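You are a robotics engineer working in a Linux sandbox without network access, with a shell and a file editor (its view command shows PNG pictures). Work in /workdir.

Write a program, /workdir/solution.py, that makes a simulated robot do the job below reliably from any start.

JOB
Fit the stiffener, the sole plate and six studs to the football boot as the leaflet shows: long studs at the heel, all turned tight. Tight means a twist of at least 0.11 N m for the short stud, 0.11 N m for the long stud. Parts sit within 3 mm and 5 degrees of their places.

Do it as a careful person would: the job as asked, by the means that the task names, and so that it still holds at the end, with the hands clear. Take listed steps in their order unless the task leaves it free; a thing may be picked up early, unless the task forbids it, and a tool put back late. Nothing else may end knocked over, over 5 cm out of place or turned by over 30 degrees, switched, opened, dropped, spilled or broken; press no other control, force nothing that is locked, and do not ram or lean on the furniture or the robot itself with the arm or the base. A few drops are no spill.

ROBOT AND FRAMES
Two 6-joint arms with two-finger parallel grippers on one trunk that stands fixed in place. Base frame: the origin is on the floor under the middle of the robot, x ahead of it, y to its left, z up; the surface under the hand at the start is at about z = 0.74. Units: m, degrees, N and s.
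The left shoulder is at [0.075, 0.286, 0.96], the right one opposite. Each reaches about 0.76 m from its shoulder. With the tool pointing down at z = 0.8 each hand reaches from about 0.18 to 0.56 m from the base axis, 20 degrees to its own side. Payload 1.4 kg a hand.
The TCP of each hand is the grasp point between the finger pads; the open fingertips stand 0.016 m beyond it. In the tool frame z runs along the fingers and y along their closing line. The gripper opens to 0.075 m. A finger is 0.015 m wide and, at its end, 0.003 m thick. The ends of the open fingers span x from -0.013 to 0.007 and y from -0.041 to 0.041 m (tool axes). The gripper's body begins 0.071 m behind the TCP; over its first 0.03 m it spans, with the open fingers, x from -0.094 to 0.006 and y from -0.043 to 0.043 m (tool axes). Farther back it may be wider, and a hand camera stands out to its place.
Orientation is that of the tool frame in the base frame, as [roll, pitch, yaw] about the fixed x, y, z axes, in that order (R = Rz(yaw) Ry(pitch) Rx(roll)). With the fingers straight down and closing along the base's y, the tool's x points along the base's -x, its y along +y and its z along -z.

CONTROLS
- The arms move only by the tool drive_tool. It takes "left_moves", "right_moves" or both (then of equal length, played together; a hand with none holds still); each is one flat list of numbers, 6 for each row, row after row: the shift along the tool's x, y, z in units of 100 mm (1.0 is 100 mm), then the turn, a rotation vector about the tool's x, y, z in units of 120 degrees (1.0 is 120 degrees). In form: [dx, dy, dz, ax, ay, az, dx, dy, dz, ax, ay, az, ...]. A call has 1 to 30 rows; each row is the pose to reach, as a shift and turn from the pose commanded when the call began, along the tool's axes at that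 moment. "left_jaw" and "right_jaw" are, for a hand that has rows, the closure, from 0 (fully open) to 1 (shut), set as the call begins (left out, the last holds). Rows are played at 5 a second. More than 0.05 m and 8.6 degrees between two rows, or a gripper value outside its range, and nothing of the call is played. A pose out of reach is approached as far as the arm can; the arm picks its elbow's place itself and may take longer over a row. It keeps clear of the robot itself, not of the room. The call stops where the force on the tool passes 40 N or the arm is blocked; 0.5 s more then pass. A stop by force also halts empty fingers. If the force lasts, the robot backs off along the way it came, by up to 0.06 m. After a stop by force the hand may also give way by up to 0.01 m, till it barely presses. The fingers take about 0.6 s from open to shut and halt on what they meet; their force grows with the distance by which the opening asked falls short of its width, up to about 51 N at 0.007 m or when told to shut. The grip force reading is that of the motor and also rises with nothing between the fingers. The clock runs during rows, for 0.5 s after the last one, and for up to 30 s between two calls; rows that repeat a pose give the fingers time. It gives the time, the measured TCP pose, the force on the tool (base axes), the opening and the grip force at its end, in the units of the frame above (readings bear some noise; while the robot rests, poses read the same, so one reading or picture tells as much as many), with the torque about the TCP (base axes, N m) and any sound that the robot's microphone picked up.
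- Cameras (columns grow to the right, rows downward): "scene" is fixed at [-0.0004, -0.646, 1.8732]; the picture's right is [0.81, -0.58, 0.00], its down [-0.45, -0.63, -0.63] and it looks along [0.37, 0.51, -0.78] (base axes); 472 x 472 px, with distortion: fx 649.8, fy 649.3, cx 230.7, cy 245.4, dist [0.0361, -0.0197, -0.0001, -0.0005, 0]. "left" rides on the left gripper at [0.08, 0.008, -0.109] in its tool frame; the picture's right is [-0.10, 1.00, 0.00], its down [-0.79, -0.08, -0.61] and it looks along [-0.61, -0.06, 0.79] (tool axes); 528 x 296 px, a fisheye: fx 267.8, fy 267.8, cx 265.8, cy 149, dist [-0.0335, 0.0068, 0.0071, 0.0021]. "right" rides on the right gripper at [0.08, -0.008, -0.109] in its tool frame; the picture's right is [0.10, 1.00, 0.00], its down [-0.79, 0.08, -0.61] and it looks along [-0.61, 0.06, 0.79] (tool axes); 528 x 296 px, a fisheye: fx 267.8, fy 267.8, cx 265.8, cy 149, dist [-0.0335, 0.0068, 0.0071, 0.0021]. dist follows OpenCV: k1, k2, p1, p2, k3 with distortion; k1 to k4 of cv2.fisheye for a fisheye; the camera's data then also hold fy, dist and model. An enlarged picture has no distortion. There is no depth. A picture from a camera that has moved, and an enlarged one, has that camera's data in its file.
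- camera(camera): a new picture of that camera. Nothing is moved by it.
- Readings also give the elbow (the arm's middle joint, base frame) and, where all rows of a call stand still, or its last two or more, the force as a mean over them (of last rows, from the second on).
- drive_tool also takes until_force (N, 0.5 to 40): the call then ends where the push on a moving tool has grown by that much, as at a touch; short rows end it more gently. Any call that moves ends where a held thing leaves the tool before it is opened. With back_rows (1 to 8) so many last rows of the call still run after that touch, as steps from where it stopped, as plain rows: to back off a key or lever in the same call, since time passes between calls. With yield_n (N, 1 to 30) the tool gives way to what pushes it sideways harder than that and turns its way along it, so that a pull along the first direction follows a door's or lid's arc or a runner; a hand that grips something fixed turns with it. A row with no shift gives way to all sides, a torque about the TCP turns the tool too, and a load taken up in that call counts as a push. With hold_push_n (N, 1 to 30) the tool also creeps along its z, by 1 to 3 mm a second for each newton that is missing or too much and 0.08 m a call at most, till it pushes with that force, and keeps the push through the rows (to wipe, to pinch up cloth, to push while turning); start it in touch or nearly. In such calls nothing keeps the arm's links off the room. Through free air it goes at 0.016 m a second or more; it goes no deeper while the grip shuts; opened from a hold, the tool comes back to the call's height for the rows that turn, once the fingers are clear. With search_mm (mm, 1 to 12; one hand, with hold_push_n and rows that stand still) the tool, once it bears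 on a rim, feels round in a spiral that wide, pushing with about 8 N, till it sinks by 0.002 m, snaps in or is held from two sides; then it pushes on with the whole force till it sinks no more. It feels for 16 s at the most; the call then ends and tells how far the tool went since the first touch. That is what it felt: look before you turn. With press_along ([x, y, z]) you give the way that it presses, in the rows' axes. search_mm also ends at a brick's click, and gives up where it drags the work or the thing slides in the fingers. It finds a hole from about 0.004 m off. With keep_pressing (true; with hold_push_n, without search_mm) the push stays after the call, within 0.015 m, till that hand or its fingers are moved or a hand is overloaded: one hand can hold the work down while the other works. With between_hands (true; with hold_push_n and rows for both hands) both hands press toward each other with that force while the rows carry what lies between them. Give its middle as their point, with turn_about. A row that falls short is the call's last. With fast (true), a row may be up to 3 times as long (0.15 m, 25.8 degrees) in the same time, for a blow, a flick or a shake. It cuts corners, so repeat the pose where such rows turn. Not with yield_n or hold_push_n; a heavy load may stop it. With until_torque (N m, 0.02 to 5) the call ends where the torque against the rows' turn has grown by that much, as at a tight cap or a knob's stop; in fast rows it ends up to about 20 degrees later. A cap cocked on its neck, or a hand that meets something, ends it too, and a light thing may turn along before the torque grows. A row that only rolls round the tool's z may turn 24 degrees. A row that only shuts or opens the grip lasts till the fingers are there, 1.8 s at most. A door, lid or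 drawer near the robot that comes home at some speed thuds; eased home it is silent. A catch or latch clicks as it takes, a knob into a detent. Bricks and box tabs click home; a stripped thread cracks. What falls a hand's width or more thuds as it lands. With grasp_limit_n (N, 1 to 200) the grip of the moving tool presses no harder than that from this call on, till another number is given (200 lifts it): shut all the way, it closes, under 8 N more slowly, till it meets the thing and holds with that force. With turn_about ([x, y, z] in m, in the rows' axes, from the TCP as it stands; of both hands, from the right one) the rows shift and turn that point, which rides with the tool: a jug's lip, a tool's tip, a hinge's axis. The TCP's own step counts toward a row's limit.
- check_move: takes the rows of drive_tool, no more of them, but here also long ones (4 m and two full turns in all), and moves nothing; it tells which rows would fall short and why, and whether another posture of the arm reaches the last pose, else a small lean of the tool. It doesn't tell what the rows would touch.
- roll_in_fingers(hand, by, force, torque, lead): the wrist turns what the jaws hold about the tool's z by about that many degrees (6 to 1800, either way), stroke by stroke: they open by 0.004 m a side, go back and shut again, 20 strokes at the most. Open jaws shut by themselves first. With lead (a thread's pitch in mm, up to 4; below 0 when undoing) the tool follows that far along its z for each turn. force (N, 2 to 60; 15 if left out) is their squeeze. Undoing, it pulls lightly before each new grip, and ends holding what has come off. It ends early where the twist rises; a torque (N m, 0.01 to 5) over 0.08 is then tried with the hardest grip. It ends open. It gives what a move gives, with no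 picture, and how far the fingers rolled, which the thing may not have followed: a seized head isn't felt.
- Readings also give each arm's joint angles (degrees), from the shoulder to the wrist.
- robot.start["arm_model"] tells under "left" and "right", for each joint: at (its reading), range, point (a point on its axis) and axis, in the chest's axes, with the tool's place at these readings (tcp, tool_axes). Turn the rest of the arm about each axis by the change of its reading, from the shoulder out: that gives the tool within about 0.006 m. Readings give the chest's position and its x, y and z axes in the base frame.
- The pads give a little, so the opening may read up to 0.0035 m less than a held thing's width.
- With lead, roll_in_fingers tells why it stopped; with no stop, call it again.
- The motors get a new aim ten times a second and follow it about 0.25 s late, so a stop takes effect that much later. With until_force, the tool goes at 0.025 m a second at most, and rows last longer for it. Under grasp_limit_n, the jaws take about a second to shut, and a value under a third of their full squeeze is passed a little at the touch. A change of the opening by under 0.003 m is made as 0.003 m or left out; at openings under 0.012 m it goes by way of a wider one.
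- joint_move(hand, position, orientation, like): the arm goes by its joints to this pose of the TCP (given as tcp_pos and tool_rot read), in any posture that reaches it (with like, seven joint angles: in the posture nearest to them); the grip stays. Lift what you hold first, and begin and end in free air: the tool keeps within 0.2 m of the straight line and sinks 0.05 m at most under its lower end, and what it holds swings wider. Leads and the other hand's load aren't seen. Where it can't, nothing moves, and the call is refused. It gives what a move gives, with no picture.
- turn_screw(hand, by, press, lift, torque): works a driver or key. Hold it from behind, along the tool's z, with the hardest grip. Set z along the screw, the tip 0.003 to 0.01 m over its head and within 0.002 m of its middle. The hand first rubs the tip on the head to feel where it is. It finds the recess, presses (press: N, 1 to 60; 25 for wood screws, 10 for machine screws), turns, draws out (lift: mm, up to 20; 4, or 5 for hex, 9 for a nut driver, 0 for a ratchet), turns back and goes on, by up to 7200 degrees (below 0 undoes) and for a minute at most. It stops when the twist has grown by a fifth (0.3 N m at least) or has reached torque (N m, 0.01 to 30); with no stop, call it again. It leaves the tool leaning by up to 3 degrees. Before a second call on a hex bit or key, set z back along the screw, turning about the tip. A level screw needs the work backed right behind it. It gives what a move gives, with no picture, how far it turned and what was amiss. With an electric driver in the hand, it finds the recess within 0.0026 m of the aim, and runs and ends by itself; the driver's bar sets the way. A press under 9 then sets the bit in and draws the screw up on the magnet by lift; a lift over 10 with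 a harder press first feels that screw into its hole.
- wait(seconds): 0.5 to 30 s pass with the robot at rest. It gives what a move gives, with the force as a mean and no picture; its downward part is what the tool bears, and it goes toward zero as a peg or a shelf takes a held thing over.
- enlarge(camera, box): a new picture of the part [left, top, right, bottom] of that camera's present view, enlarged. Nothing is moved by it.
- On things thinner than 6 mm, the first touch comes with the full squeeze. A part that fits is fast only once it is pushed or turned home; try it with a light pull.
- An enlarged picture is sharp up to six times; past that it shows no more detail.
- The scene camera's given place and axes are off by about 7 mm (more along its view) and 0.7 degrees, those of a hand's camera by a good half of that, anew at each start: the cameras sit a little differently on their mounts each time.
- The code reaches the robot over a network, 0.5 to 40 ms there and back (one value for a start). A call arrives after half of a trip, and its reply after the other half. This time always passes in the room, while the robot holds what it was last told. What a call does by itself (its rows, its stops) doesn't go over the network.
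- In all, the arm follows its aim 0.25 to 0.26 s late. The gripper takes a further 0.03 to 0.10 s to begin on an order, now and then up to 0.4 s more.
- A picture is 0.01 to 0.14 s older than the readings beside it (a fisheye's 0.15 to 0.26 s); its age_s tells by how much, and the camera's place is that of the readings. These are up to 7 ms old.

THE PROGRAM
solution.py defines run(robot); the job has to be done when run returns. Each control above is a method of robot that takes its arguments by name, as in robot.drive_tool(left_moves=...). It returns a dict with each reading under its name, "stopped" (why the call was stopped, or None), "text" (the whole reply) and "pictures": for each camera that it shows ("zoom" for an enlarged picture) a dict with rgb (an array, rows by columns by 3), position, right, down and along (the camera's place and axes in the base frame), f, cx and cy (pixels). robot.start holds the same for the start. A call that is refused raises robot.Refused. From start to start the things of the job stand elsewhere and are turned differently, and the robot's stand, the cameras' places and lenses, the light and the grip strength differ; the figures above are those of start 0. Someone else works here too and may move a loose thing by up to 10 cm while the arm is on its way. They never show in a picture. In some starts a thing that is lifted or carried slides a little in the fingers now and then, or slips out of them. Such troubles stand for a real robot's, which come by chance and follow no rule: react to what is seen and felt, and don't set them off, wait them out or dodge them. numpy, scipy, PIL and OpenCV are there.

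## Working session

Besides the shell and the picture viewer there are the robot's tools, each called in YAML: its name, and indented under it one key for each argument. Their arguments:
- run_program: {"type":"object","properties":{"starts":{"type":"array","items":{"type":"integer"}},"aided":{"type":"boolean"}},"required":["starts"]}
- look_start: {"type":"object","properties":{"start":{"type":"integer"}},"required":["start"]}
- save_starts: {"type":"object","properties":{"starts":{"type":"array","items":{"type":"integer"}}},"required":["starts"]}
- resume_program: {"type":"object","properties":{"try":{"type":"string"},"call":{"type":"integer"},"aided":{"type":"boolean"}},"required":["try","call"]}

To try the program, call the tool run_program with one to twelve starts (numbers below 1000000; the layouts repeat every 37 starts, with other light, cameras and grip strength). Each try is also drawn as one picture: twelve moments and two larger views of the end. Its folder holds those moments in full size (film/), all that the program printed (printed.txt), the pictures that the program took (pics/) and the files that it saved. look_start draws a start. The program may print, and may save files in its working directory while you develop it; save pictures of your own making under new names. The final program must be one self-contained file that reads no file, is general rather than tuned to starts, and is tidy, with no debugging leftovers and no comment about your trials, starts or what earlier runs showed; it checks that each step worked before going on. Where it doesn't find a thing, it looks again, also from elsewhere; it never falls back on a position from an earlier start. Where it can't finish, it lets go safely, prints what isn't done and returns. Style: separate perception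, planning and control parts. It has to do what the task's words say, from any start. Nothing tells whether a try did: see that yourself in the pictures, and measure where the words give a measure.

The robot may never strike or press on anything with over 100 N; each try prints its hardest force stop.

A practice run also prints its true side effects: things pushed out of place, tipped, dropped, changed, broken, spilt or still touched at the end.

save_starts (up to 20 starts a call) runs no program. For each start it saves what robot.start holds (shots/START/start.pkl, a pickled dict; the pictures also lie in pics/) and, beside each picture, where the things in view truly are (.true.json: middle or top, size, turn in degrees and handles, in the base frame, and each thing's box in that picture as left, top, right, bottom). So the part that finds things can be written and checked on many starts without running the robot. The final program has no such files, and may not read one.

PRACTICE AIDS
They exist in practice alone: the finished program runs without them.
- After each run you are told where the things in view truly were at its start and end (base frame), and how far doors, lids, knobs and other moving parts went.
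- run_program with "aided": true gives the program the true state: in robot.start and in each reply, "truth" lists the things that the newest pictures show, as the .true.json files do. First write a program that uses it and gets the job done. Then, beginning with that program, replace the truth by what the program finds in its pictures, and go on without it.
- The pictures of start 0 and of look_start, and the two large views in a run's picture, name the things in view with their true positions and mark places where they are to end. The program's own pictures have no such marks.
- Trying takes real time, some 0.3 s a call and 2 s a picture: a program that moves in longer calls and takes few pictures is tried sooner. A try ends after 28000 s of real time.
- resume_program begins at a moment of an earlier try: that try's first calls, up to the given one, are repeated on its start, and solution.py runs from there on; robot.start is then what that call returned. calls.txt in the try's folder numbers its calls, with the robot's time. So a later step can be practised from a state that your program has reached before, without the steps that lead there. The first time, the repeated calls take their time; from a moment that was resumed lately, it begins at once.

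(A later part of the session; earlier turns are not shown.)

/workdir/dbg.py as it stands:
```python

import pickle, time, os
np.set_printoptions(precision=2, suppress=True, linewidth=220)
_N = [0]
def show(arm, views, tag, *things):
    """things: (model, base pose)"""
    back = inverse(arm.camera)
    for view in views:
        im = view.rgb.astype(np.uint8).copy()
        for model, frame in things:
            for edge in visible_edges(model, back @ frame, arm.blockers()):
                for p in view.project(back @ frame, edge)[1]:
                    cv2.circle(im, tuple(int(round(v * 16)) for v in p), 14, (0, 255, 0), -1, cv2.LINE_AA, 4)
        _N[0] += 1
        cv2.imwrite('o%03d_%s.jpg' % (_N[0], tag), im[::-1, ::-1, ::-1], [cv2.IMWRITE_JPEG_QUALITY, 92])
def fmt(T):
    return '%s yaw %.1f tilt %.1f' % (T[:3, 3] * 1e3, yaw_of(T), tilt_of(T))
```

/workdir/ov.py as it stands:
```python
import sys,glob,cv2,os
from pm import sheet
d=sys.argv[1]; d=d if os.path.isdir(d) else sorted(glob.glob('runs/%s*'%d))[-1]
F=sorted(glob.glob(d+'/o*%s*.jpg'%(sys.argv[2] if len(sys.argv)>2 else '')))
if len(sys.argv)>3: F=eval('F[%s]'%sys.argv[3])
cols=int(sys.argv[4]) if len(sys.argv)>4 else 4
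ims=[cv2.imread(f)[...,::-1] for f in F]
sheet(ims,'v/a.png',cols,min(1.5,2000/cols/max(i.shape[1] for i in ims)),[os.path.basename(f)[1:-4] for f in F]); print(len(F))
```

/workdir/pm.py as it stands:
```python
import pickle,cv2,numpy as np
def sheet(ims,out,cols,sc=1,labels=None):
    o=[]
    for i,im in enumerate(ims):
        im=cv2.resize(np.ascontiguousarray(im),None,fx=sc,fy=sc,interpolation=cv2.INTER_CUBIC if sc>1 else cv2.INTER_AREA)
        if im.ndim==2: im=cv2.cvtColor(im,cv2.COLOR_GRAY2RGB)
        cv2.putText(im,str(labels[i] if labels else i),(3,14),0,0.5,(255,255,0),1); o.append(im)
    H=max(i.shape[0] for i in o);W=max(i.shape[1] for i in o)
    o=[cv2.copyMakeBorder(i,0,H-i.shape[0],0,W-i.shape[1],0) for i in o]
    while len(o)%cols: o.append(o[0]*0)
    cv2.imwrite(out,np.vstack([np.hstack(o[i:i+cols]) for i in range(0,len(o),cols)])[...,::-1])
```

run_program:
  starts: [1]

```text
start 1: the program ran to its end; ended at 121 s after 112 calls; force stops 0; side effects: none; picture: runs/013_start1/film.png
truly, at the start (base frame, m): stiffener middle [0.495, 0.224, 0.746], turned -111.0 degrees; sole plate middle [0.362, 0.278, 0.746], turned -75.0 degrees; short stud middle [0.51, -0.268, 0.763], turned -97.0 degrees; short stud middle [0.499, -0.367, 0.763], turned -97.0 degrees; short stud middle [0.56, -0.274, 0.763], turned -97.0 degrees; short stud middle [0.554, -0.323, 0.763], turned -97.0 degrees; long stud middle [0.505, -0.317, 0.765], turned -97.0 degrees; long stud middle [0.548, -0.373, 0.765], turned -97.0 degrees
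truly, at the end (base frame, m): stiffener middle [0.495, 0.224, 0.746], turned -111.0 degrees; sole plate middle [0.362, 0.278, 0.746], turned -75.0 degrees; short stud middle [0.51, -0.268, 0.763], turned -97.0 degrees; short stud middle [0.499, -0.367, 0.763], turned -97.0 degrees; short stud middle [0.56, -0.274, 0.763], turned -97.0 degrees; short stud middle [0.554, -0.323, 0.763], turned -97.0 degrees; long stud middle [0.505, -0.317, 0.765], turned -97.0 degrees; long stud middle [0.548, -0.373, 0.765], turned -97.0 degrees; stud block middle [0.529, -0.32, 0.749], turned -97.0 degrees
1.05]
     vision [-0.08 -1.1   0.67] 0.78 -1.0
settle False [ 0.33 -3.5  -5.92] [1.83 0.64 1.57] 10.5 [0.84 2.06 1.1  1.5  1.26 1.16] [0.81 2.44 1.72 1.5  1.17 1.05]
     vision [-0.19 -0.65  0.44] 0.75 -1.0
settle False [-0.43  3.21 -1.64] [0.9  0.22 0.96] 9.3 [0.76 1.86 1.47 1.5  1.26 1.16] [0.84 2.3  1.59 1.5  1.17 1.05]
     vision [-0.46 -0.7   0.87] 0.81 0.1406454019317514
boot [527.99   6.31 856.12] yaw -86.3 tilt 0.8 0.64 149 [528 528] [-34.14  42.14  48.77  68.44   0.49  -1.  ] -1.0
    [-0.08 -0.53 -0.21  0.19  0.45  0.16 -0.    0.06  0.19  0.3   0.3  -0.    0.2   0.41  1.81  6.07 -0.03 -0.01  0.06 -0.55  1.81 -0.37 -0.08]
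    cpu 0.22948651600000014
boot [530.05   2.32 862.73] yaw -86.6 tilt 1.2 0.55 132 [528 528] [-33.89  48.02  45.52  64.01  15.3  -37.5 ] 0.28067243929538455
    [ 0.56 -0.96  0.38  0.29 -0.77  2.78 -0.    0.05  0.2   0.3   0.24  0.    0.06  0.48  1.92  6.1   0.02 -0.05  0.14 -1.12 -0.5   0.36 -2.48]
    cpu 0.256726923
boot [525.33   5.1  865.41] yaw -89.4 tilt 0.5 0.79 183 [528 528] [-25.94  47.34  47.79  64.07 -14.11  32.6 ] 1.0
    [ 0.45  0.17 -1.05  0.39 -0.46  2.12 -0.    0.06  0.15  0.31  0.78  0.   -0.09 -0.27  2.23  6.01  0.16  0.28  0.26  2.09  3.63 -0.92 -1.93]
    cpu 0.18175957799999987
boot [529.09   0.72 862.68] yaw -88.9 tilt 1.3 0.56 135 [528 528] [-36.07  30.4   82.62  24.22   0.81  -2.8 ] -1.0
    [ 0.81 -0.52 -0.33  0.16 -0.91  3.86 -0.    0.05  0.2   0.46  1.09  0.    0.01  0.8   2.7   5.96  0.38 -0.22  0.1  -0.44  1.35  0.3  -3.73]
    cpu 0.2808860879999999
boot [526.8    5.37 861.95] yaw -89.7 tilt 0.4 0.58 137 [528 528] [-38.79  40.2   65.7   43.    29.7  -44.2 ] -1.0
    [ 0.83 -0.71  0.02  0.43 -0.92  3.7   0.    0.05  0.11  0.6   0.29  0.    0.02  1.14  2.83  6.08  0.43 -0.38  0.14 -0.7   0.26  2.   -3.69]
    cpu 0.26798412199999966
boot [527.74   6.86 866.3 ] yaw -90.4 tilt 0.2 0.72 173 [528 528] [-23.22  37.93  71.32  39.9  -27.1   35.6 ] 1.0
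    [ 0.82 -0.76 -0.06  0.67 -0.79  3.71 -0.    0.05  0.13  0.55  0.73  0.    0.    1.13  2.44  6.06  0.27 -0.36  0.1  -1.54 -0.27  2.2  -3.78]
    cpu 0.17849680499999998
boot [526.38   5.6  865.03] yaw -89.8 tilt 0.6 0.66 104 [528 528] [-26.42  45.5   53.11  70.01   1.19  -4.7 ] -1.0
    [ 0.8   0.03 -1.07  0.65 -0.83  3.54 -0.    0.03  0.21  0.55  0.85  0.    0.04  0.94  2.42  6.08  0.26 -0.27  0.08  0.13  1.05 -0.2  -3.51]
    cpu 0.15667489100000065
{1: array([0.23, 1.12, 0.92, 1.06, 0.71, 0.72]), -1: array([-0.24, -1.51, -1.25, -1.12, -0.77, -0.7 ])}
```

```bash
cd /workdir && d=$(ls -d runs/* | tail -1); echo $d; cat $d/printed.txt | cut -c1-260; python ov.py $d boot
```

```text
runs/013_start1
fingers 1.0 60 [ 0.42  1.79  6.07 -0.03 -0.02  0.05]
fingers 1.0 60 [ 0.54 -4.12  0.67  0.09 -0.01  0.05]
boot [528.08 -15.49 850.84] yaw -87.4 tilt 2.5 0.46 108 [528 528] [33.81 44.28 46.28 68.79 -0.3   1.  ] 1.0
    cpu 0.18590528099999992
boot [526.09 -11.98 845.83] yaw -89.0 tilt 4.2 0.78 182 [528 528] [ 25.47  48.44  42.47  66.07  14.99 -35.  ] -1.0
    [ -0.34  -0.65  -0.98  -1.8    2.05   0.23  -0.     0.06   0.17   0.28   0.29   0.     0.2    0.55  -4.3    0.67   0.02  -0.01   0.05 -12.87  12.65   0.78   0.18]
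    cpu 0.25897713099999986
boot [538.47   1.44 863.68] yaw -89.0 tilt 1.7 0.56 132 [528 528] [ 33.79  50.09  44.69  67.5  -17.6   36.5 ] 1.0
    [ -0.53  -1.24  -0.52  -2.15   2.78  -0.07  -0.     0.05   0.21   0.32   0.47  -0.     0.25   0.39  -2.58   0.69   0.73   0.06   0.05 -13.4   10.99   3.08   0.59]
    cpu 0.1986950059999999
boot [537.87   2.59 865.29] yaw -87.9 tilt 1.7 0.6 143 [528 528] [36.52 33.07 79.56 27.48 -3.39  0.8 ] 1.0
    [ -0.44  -1.52   0.32  -2.62   2.71   0.49   0.     0.07   0.16   0.13   0.72  -0.     0.28   0.87  -2.41   0.62   0.81  -0.15   0.01 -14.41  11.15   1.37   0.05]
    cpu 0.22512296799999998
boot [532.85   6.58 863.98] yaw -88.2 tilt 0.3 0.92 234 [528 528] [ 22.78  39.2   67.8   44.6   25.19 -39.5 ] -1.0
    [ -0.5   -0.81  -1.3   -1.86   2.97   0.71  -0.     0.06   0.17   0.49   2.37  -0.     0.21   1.56  -2.77   0.55   0.65  -0.41  -0.27 -16.65  11.8    3.    -0.12]
    cpu 0.18021554000000006
boot [537.6    4.75 864.67] yaw -89.5 tilt 0.1 0.62 148 [528 528] [ 38.01  41.47  64.59  46.2  -31.5   39.3 ] 1.0
    [ -0.46  -0.77  -1.35  -1.7    2.85   0.82  -0.     0.06   0.14   0.58   2.55  -0.     0.19   1.51  -2.86   0.57   0.61  -0.39  -0.24 -16.74  11.79   3.37  -0.28]
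    cpu 0.16728317599999998
boot [536.05   7.64 866.53] yaw -88.9 tilt 1.1 0.73 97 [528 528] [26.   45.62 53.9  72.79 -3.2   0.  ] -1.0
    [ -0.43  -0.61  -1.95  -1.42   2.67   0.94  -0.     0.06   0.13   0.77   1.71  -0.     0.09   1.62  -2.9    0.63   0.6   -0.46  -0.14 -17.57  12.87   5.38  -0.41]
    cpu 0.2198922929999998
{1: array([0.29, 1.23, 0.81, 0.93, 0.71, 0.75]), -1: array([-0.22, -1.44, -1.39, -0.87, -0.76, -0.68])}
settle True [-2.41 -2.3  -5.11] [-0.01 -0.28 -0.26] 5.6 [0.8  1.98 1.   1.5  1.2  1.1 ] [0.79 2.4  1.67 1.5  1.2  1.1 ]
     vision [-0.25 -1.13  0.8 ] 0.83 -0.43899501110881367
settle True [-4.17  1.44 -4.34] [-0.37 -0.33 -0.4 ] 6.6 [0.79 2.14 0.97 1.5  1.26 1.1 ] [0.83 2.45 1.89 1.5  1.2  1.05]
     vision [-0.68  0.12  0.67] 0.86 0.3900592335144515
settle True [-3.83  1.87 -5.17] [ 0.02 -0.29  0.21] 3.7 [0.79 2.11 0.97 1.5  1.26 1.1 ] [0.99 2.22 2.02 1.5  1.2  1.05]
     vision [-0.28 -1.59  0.69] 0.86 -1.0
settle True [-4.08 -1.78 -4.57] [-0.    0.09  0.19] 6.9 [0.81 1.94 0.97 1.5  1.26 1.1 ] [1.25 2.21 2.17 1.5  1.2  1.05]
     vision [-0.54 -0.15  1.14] 0.65 1.0
settle True [-2.57  0.31 -4.51] [-0.1   0.25  0.63] 2.8 [0.81 1.94 0.88 1.5  1.26 1.1 ] [1.11 2.26 1.87 1.5  1.2  1.05]
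     vision [-1.48  1.08  0.69] 0.86 1.0
settle True [-1.91 -2.18 -3.96] [ 0.12 -0.25  0.21] 9.3 [0.8  1.92 1.22 1.5  1.26 1.11] [1.02 2.4  1.89 1.5  1.2  1.05]
     vision [-0.08 -1.1   0.67] 0.78 -1.0
settle False [ 0.33 -3.5  -5.92] [1.83 0.64 1.57] 10.5 [0.84 2.06 1.1  1.5  1.26 1.16] [0.81 2.44 1.72 1.5  1.17 1.05]
     vision [-0.19 -0.65  0.44] 0.75 -1.0
settle False [-0.43  3.21 -1.64] [0.9  0.22 0.96] 9.3 [0.76 1.86 1.47 1.5  1.26 1.16] [0.84 2.3  1.59 1.5  1.17 1.05]
     vision [-0.46 -0.7   0.87] 0.81 0.1406454019317514
boot [527.99   6.31 856.12] yaw -86.3 tilt 0.8 0.64 149 [528 528] [-34.14  42.14  48.77  68.44   0.49  -1.  ] -1.0
    [-0.08 -0.53 -0.21  0.19  0.45  0.16 -0.    0.06  0.19  0.3   0.3  -0.    0.2   0.41  1.81  6.07 -0.03 -0.01  0.06 -0.55  1.81 -0.37 -0.08]
    cpu 0.22948651600000014
boot [530.05   2.32 862.73] yaw -86.6 tilt 1.2 0.55 132 [528 528] [-33.89  48.02  45.52  64.01  15.3  -37.5 ] 0.28067243929538455
    [ 0.56 -0.96  0.38  0.29 -0.77  2.78 -0.    0.05  0.2   0.3   0.24  0.    0.06  0.48  1.92  6.1   0.02 -0.05  0.14 -1.12 -0.5   0.36 -2.48]
    cpu 0.256726923
boot [525.33   5.1  865.41] yaw -89.4 tilt 0.5 0.79 183 [528 528] [-25.94  47.34  47.79  64.07 -14.11  32.6 ] 1.0
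    [ 0.45  0.17 -1.05  0.39 -0.46  2.12 -0.    0.06  0.15  0.31  0.78  0.   -0.09 -0.27  2.23  6.01  0.16  0.28  0.26  2.09  3.63 -0.92 -1.93]
    cpu 0.18175957799999987
boot [529.09   0.72 862.68] yaw -88.9 tilt 1.3 0.56 135 [528 528] [-36.07  30.4   82.62  24.22   0.81  -2.8 ] -1.0
    [ 0.81 -0.52 -0.33  0.16 -0.91  3.86 -0.    0.05  0.2   0.46  1.09  0.    0.01  0.8   2.7   5.96  0.38 -0.22  0.1  -0.44  1.35  0.3  -3.73]
    cpu 0.2808860879999999
boot [526.8    5.37 861.95] yaw -89.7 tilt 0.4 0.58 137 [528 528] [-38.79  40.2   65.7   43.    29.7  -44.2 ] -1.0
    [ 0.83 -0.71  0.02  0.43 -0.92  3.7   0.    0.05  0.11  0.6   0.29  0.    0.02  1.14  2.83  6.08  0.43 -0.38  0.14 -0.7   0.26  2.   -3.69]
    cpu 0.26798412199999966
boot [527.74   6.86 866.3 ] yaw -90.4 tilt 0.2 0.72 173 [528 528] [-23.22  37.93  71.32  39.9  -27.1   35.6 ] 1.0
    [ 0.82 -0.76 -0.06  0.67 -0.79  3.71 -0.    0.05  0.13  0.55  0.73  0.    0.    1.13  2.44  6.06  0.27 -0.36  0.1  -1.54 -0.27  2.2  -3.78]
    cpu 0.17849680499999998
boot [526.38   5.6  865.03] yaw -89.8 tilt 0.6 0.66 104 [528 528] [-26.42  45.5   53.11  70.01   1.19  -4.7 ] -1.0
    [ 0.8   0.03 -1.07  0.65 -0.83  3.54 -0.    0.03  0.21  0.55  0.85  0.    0.04  0.94  2.42  6.08  0.26 -0.27  0.08  0.13  1.05 -0.2  -3.51]
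    cpu 0.15667489100000065
{1: array([0.23, 1.12, 0.92, 1.06, 0.71, 0.72]), -1: array([-0.24, -1.51, -1.25, -1.12, -0.77, -0.7 ])}
14
```

View /workdir/v/a.png

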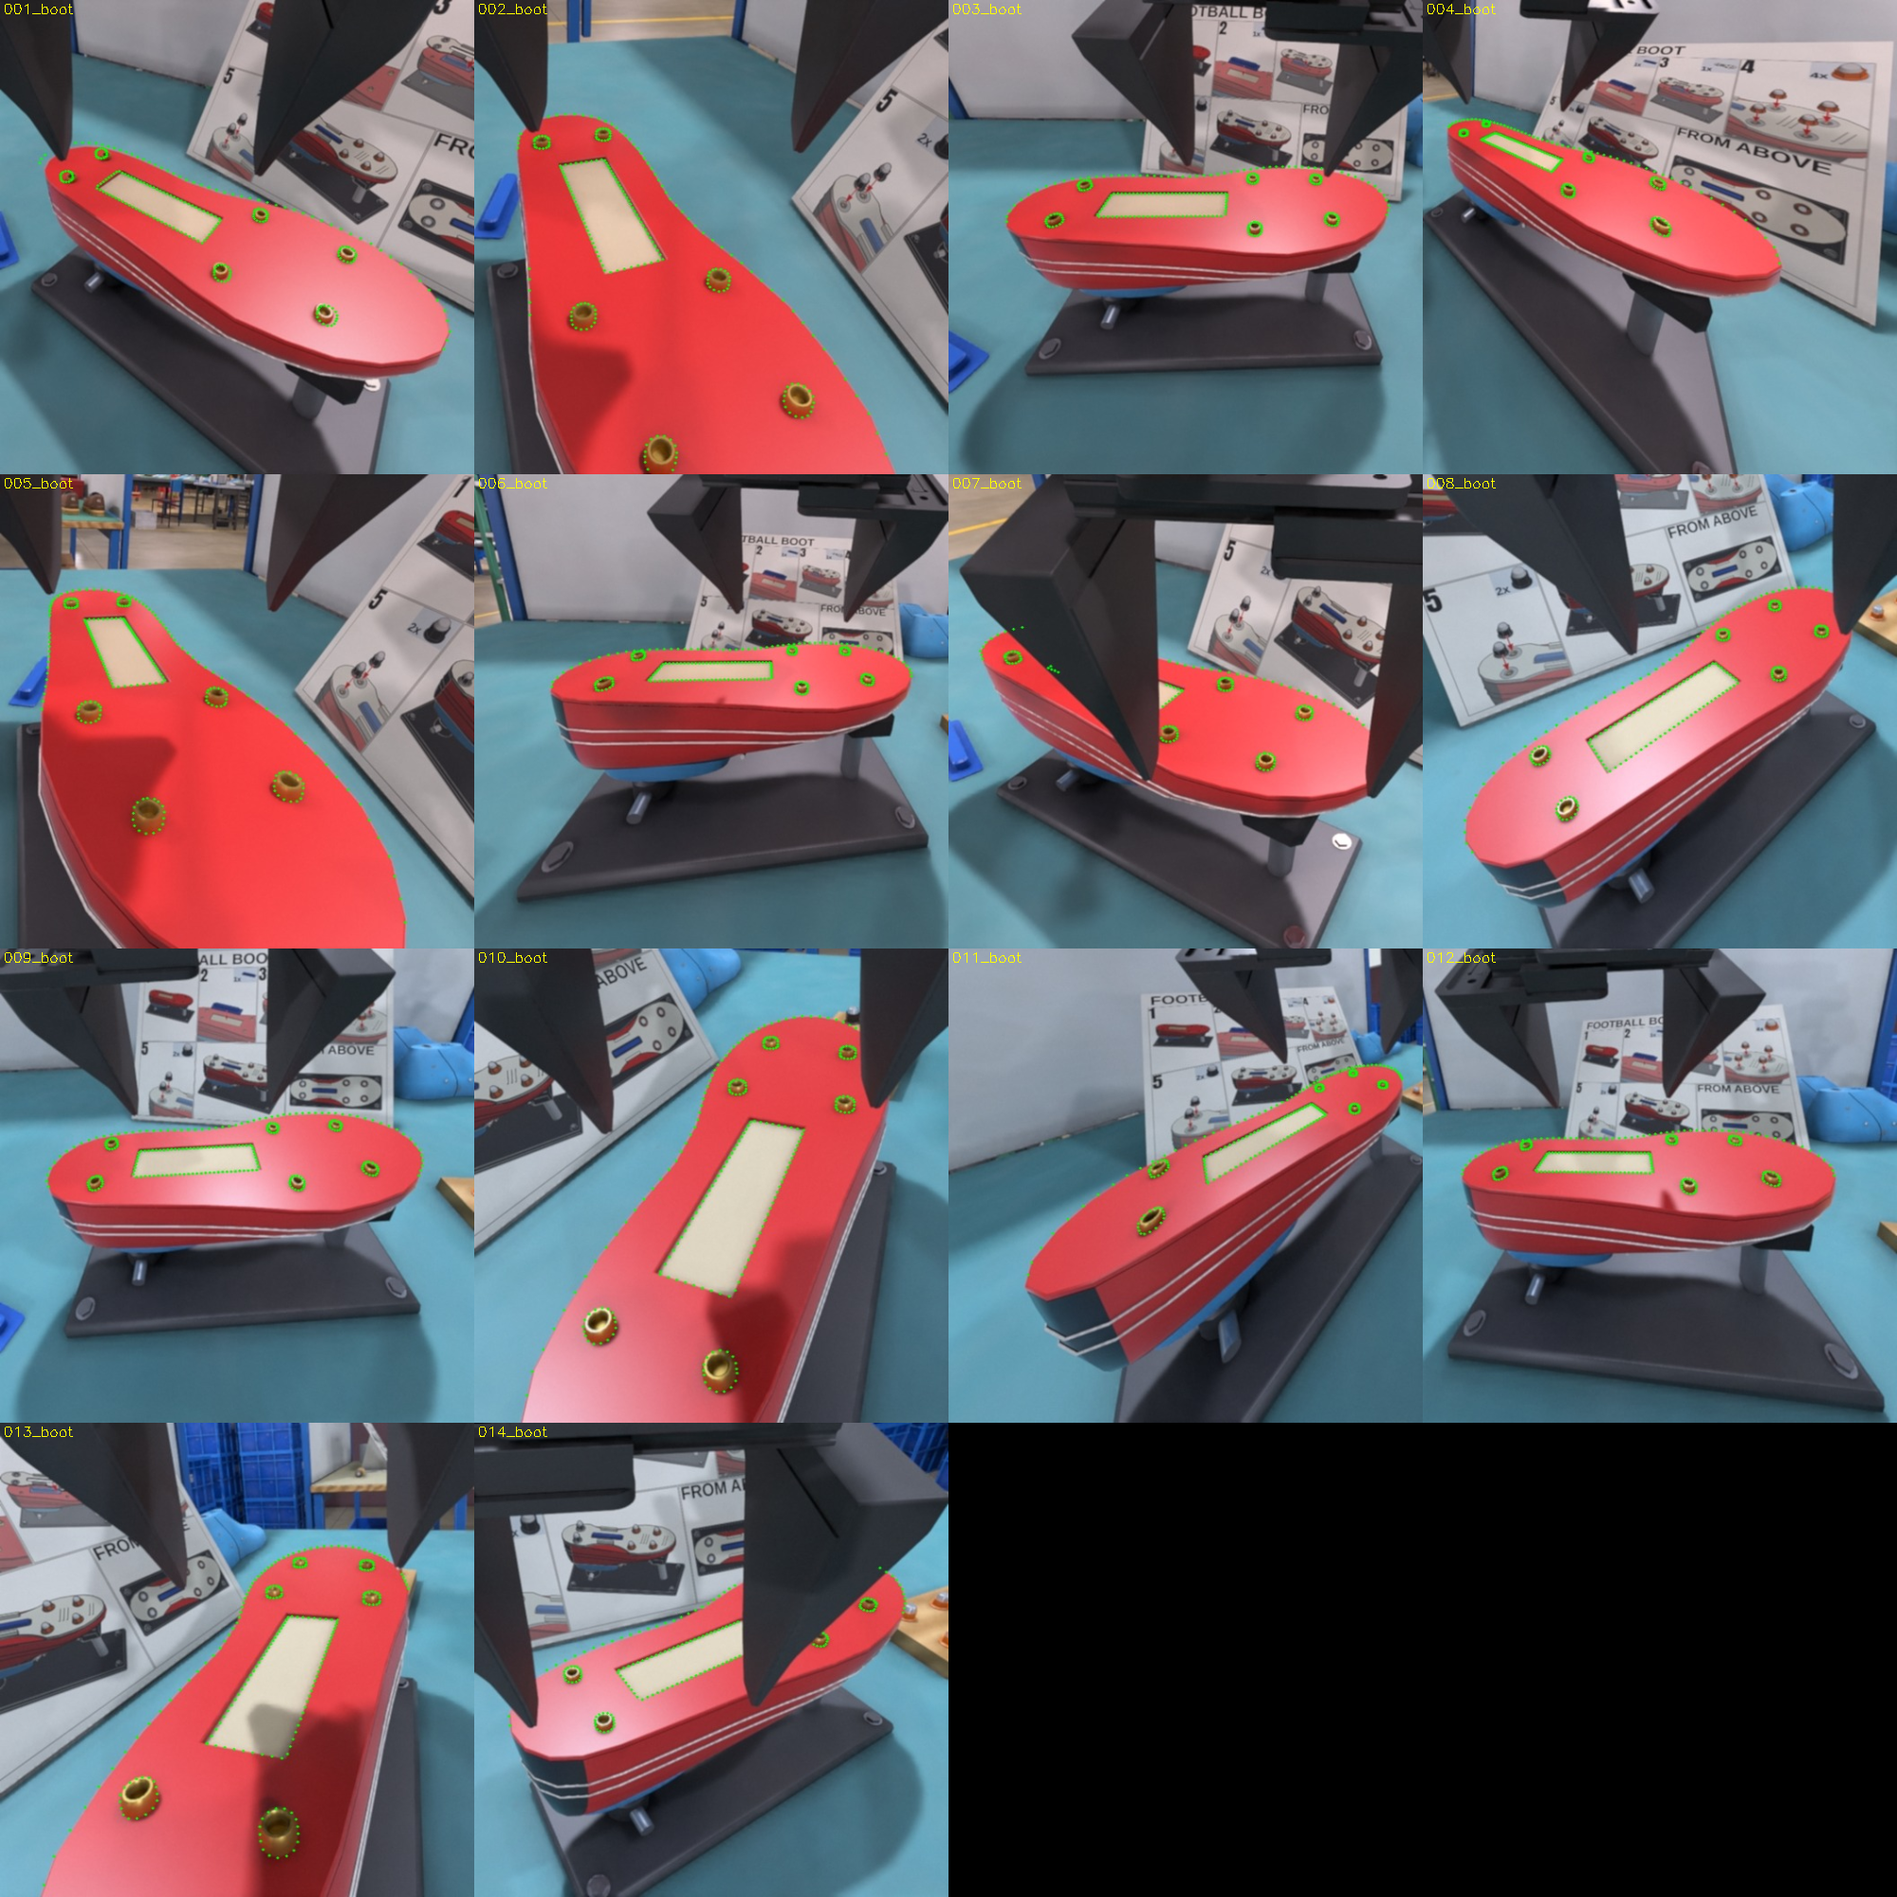

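```bash
cd /workdir; ls; wc -l src/* dbg.py exp1.py; cat build.sh; cat src/a_geometry.py src/b_shapes.py
```

```text
an1.pkl
an1.py
an10.py
an2.py
an3.pkl
an3.py
an4.py
an5.py
an6.py
an7.py
an8.py
an9.py
base0.py
base1.py
boot_mean.npy
build.sh
dbg.py
devlib.py
exp1.py
exp_b.py
exp_f.py
geo1.py
geofit.py
kin0.py
models.py
mont.py
ov.py
pics
plate_mean.npy
pm.py
rect.py
runs
shots
solution.py
src
start0
v
vis.py
  146 src/a_geometry.py
   61 src/b_shapes.py
  276 src/c_perception.py
  158 src/d_planning.py
  202 src/e_control.py
   17 dbg.py
   53 exp1.py
  913 total
#!/bin/bash
# usage: build.sh [extra files]  -> solution.py
cat src/[a-z]_*.py "$@" > solution.py
"""Fits the stiffener, the sole plate and six studs to a football boot.

Parts: geometry, the shapes of the things, perception, planning, control, the job.
Lengths are in metres and angles in degrees unless a name says otherwise.
"""
from collections import namedtuple

import cv2
import numpy as np
from scipy.ndimage import gaussian_filter1d
from scipy.optimize import least_squares
from scipy.spatial import ConvexHull
from scipy.spatial.transform import Rotation

# ====================================================================== geometry

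MM = 1e-3
UP = np.array([0.0, 0.0, 1.0])


def rot_x(angle):
    c, s = np.cos(np.radians(angle)), np.sin(np.radians(angle))
    return np.array([[1, 0, 0], [0, c, -s], [0, s, c]])


def rot_y(angle):
    c, s = np.cos(np.radians(angle)), np.sin(np.radians(angle))
    return np.array([[c, 0, s], [0, 1, 0], [-s, 0, c]])


def rot_z(angle):
    c, s = np.cos(np.radians(angle)), np.sin(np.radians(angle))
    return np.array([[c, -s, 0], [s, c, 0], [0, 0, 1]])


def pose(rotation=np.eye(3), position=(0, 0, 0)):
    result = np.eye(4)
    result[:3, :3], result[:3, 3] = rotation, position
    return result


def shift(x=0.0, y=0.0, z=0.0):
    return pose(position=(x, y, z))


def level(position, yaw):
    return pose(rot_z(yaw), position)


def inverse(frame):
    return pose(frame[:3, :3].T, -frame[:3, :3].T @ frame[:3, 3])


def carry(frame, points):
    return np.asarray(points) @ frame[:3, :3].T + frame[:3, 3]


def from_twist(twist):
    """A pose from a shift and a rotation vector in radians."""
    return pose(cv2.Rodrigues(np.array(twist[3:], float))[0], twist[:3])


def to_twist(frame):
    return np.r_[frame[:3, 3], Rotation.from_matrix(frame[:3, :3]).as_rotvec()]


def yaw_of(frame):
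    return np.degrees(np.arctan2(frame[1, 0], frame[0, 0]))


def tilt_of(frame):
    return np.degrees(np.arccos(np.clip(frame[2, 2], -1, 1)))


def wrap(angle, period=360.0):
    return (angle + period / 2) % period - period / 2


def norm(vector):
    return float(np.linalg.norm(vector))


def ring(radius, z, count=24, centre=(0, 0), start=0.0):
    a = np.radians(start + np.arange(count) * 360 / count)
    return np.c_[centre[0] + radius * np.cos(a), centre[1] + radius * np.sin(a), np.full(count, z)]


def rounded_box(half_x, half_y, radius, z):
    a = np.radians([0, 30, 60, 90])
    corner = np.c_[half_x - radius + radius * np.cos(a), half_y - radius + radius * np.sin(a)]
    return at_height(np.vstack([corner, corner[::-1] * [-1, 1], -corner, corner[::-1] * [1, -1]]), z)


def at_height(points, z):
    return np.c_[np.asarray(points)[:, :2], np.full(len(points), z)]


def along_contour(corners, step):
    """Evenly spaced points and tangents on a closed polygon."""
    sides = np.roll(corners, -1, 0) - corners
    lengths = np.linalg.norm(sides, axis=1)
    ends = np.cumsum(lengths)
    count = max(6, int(ends[-1] / step))
    way = (np.arange(count) + 0.5) * ends[-1] / count
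    k = np.searchsorted(ends, way)
    tangents = sides[k] / lengths[k, None]
    return corners[k] + tangents * (way - ends[k] + lengths[k])[:, None], tangents


def faces_eye(points, tangents, eye):
    """Where the outer side of a counter-clockwise level contour is turned to the eye."""
    return tangents[:, 1] * (eye[0] - points[:, 0]) - tangents[:, 0] * (eye[1] - points[:, 1]) > 0


class Solid:
    """A convex body."""

    def __init__(self, corners, planes=None):
        self.corners = np.asarray(corners, float)
        self.planes = np.unique(ConvexHull(corners).equations.round(7), axis=0) if planes is None else planes

    def moved(self, frame):
        normals = self.planes[:, :3] @ frame[:3, :3].T
        return Solid(carry(frame, self.corners), np.c_[normals, self.planes[:, 3] - normals @ frame[:3, 3]])

    def meets_rays(self, eye, points, margin, reach=1.0):
        """Which lines of sight to the points, drawn out by the factor reach, pass through the body."""
        height = self.planes[:, :3] @ eye + self.planes[:, 3] - margin
        slope = (points - eye) @ self.planes[:, :3].T
        crossing = -height / np.where(np.abs(slope) < 1e-12, 1e-12, slope)
        enter = np.where(slope < 0, crossing, 0).max(1, initial=0)
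        return enter < np.where(slope >= 0, crossing, reach).min(1, initial=reach)

    def outline(self, eye, step, others=()):
        """Points and tangents of the silhouette, but for those in line with the other bodies."""
        ahead = self.corners.mean(0) - eye
        right = np.cross(ahead, [0.1, 0.2, 1.0])
        rays = self.corners - eye
        flat = np.c_[rays @ right, rays @ np.cross(right, ahead) / norm(ahead)] / (rays @ ahead)[:, None]
        order = cv2.convexHull((flat * 1e3).astype(np.float32), clockwise=False, returnPoints=False)[:, 0]
        points, tangents = along_contour(self.corners[order], step)
        free = np.ones(len(points), bool)
        for other in others:
            free &= ~other.meets_rays(eye, points, 0.3 * MM, reach=2.0)
        return points[free], tangents[free]

# ====================================================================== shapes
# Boot and plate: x from heel to toe, z = 0 on the boot's sole and under the plate.
# Stud: z = 0 under its flange, x through a corner of its hexagon.

TABLE_Z = 0.74
SOLE_Z = TABLE_Z + 0.123
HOLES = np.array([[88, 27], [88, -20], [34, 28], [34, -28], [-100, -19], [-100, 19]]) * MM
HOLE_IS_HEEL = HOLES[:, 0] < 0
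INSERT_TOP = 4.4 * MM
POCKET = np.array([-32, 0, -2]) * MM
PLATE_TOP = 3 * MM
BLOCK_TOP = 18 * MM
BLOCK_SEATS = np.array([[x, y] for x in (-50, 0, 50) for y in (-25, 25)]) * MM
THREAD_LENGTH = 5 * MM
STUD_FLATS = 14 * MM

_TOE = [(53, -48.5), (78, -44.5), (99, -38.6), (116, -29.3), (129.5, -17.2), (137.6, -5.5), (140.2, 7.7),
        (137.6, 21), (129.5, 31.2), (116, 41), (99, 47.6), (78, 50), (53, 50)]
_HEEL = [(-80, 35.8), (-98, 34.3), (-116, 30.8), (-129, 23.3), (-137.5, 12), (-140, 0), (-137.5, -12),
         (-129, -23.3), (-116, -30.8), (-98, -34.3), (-80, -35.8)]
_WAIST = [(31.5, 45.6), (19, 37.1), (6, 30.8), (-6, 26.7), (-19, 24.4), (-32, 23.6), (-45, 24.3), (-57, 26.5),
          (-69, 30.5)]
SOLE_OUTLINE = (np.array(_TOE + [(27, 44.6), (0, 36.6), (-27, 33.6), (-53, 35.2)] + _HEEL
                         + [(-53, -37.8), (-27, -40), (0, -43), (27, -47)]) * [0.9954, 0.977] - [0.2, 0]) * MM
PLATE_OUTLINE = np.array(_TOE + _WAIST + _HEEL + [(x, -y) for x, y in _WAIST[:0:-1]] + [(33, -47.2)]) * MM


def stack(*layers):
    return Solid(np.vstack(layers) * MM)


INSERT = stack(ring(4.35, 0, 16), ring(4.35, 3.55, 16), ring(3.55, 4.36, 16))
PLATED_INSERT = stack(ring(4.35, 2.8, 16), ring(4.35, 3.55, 16), ring(3.55, 4.36, 16))
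FLANGE = stack(rounded_box(45, 13, 4, 0.3), rounded_box(45, 13, 4, 1.4))
RIB = stack(rounded_box(36.9, 5.7, 3, 1.7), rounded_box(36.9, 5.7, 3, 10.7), rounded_box(35.4, 4.2, 1.5, 12.1))
LUGS = [stack(rounded_box(20, 2.5, 1, 3), rounded_box(20, 2.5, 1, 12)).moved(shift(-32 * MM, y * MM))
        for y in (-21.5, 21.5)]
STUD_FLANGE = stack(ring(9.49, 0.2), ring(9.49, 1.0))
STUD_THREAD = stack(ring(2.5, 0, 12), ring(2.5, -5, 12))
STUD_HEXAGON = {heel: stack(ring(8.05, 1.2, 6), ring(8.05, top, 6)) for heel, top in ((False, 8.85), (True, 12.9))}
STUD_TIP = {heel: stack(ring(6.7, foot), ring(4.9, foot + 5.5), ring(4.1, foot + 6.2))
            for heel, foot in ((False, 8.85), (True, 12.9))}

FINGER_CORNER = np.array([6, 0, 16]) * MM
FINGER = [stack([(6, 0, 16), (-5.5, 0, 16), (6, 3, 16), (-5.5, 3, 16)],
                [(6, 0, -11), (-30, 0, -11), (6, 7.8, -11), (-30, 7.8, -11)]),
          stack([(6, 0, -11), (-30, 0, -11), (6, 7.8, -11), (-30, 7.8, -11)],
                [(6, 0, -75), (-94, 0, -75), (6, 24, -75), (-94, 24, -75)])]
PALM = stack([(x, y, z) for x in (-100, 8) for y in (-65, 65) for z in (-110, -68)])


def stud_solids(heel):
    return [STUD_FLANGE, STUD_HEXAGON[heel], STUD_TIP[heel]]


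def gripper_solids(gap):
    """The fingers and the palm in the tool frame."""
    mirrors = [pose(np.diag([1.0, side, 1.0]), (0, side * gap / 2, 0)) for side in (-1, 1)]
    return [part.moved(mirror) for part in FINGER for mirror in mirrors] + [PALM]
```

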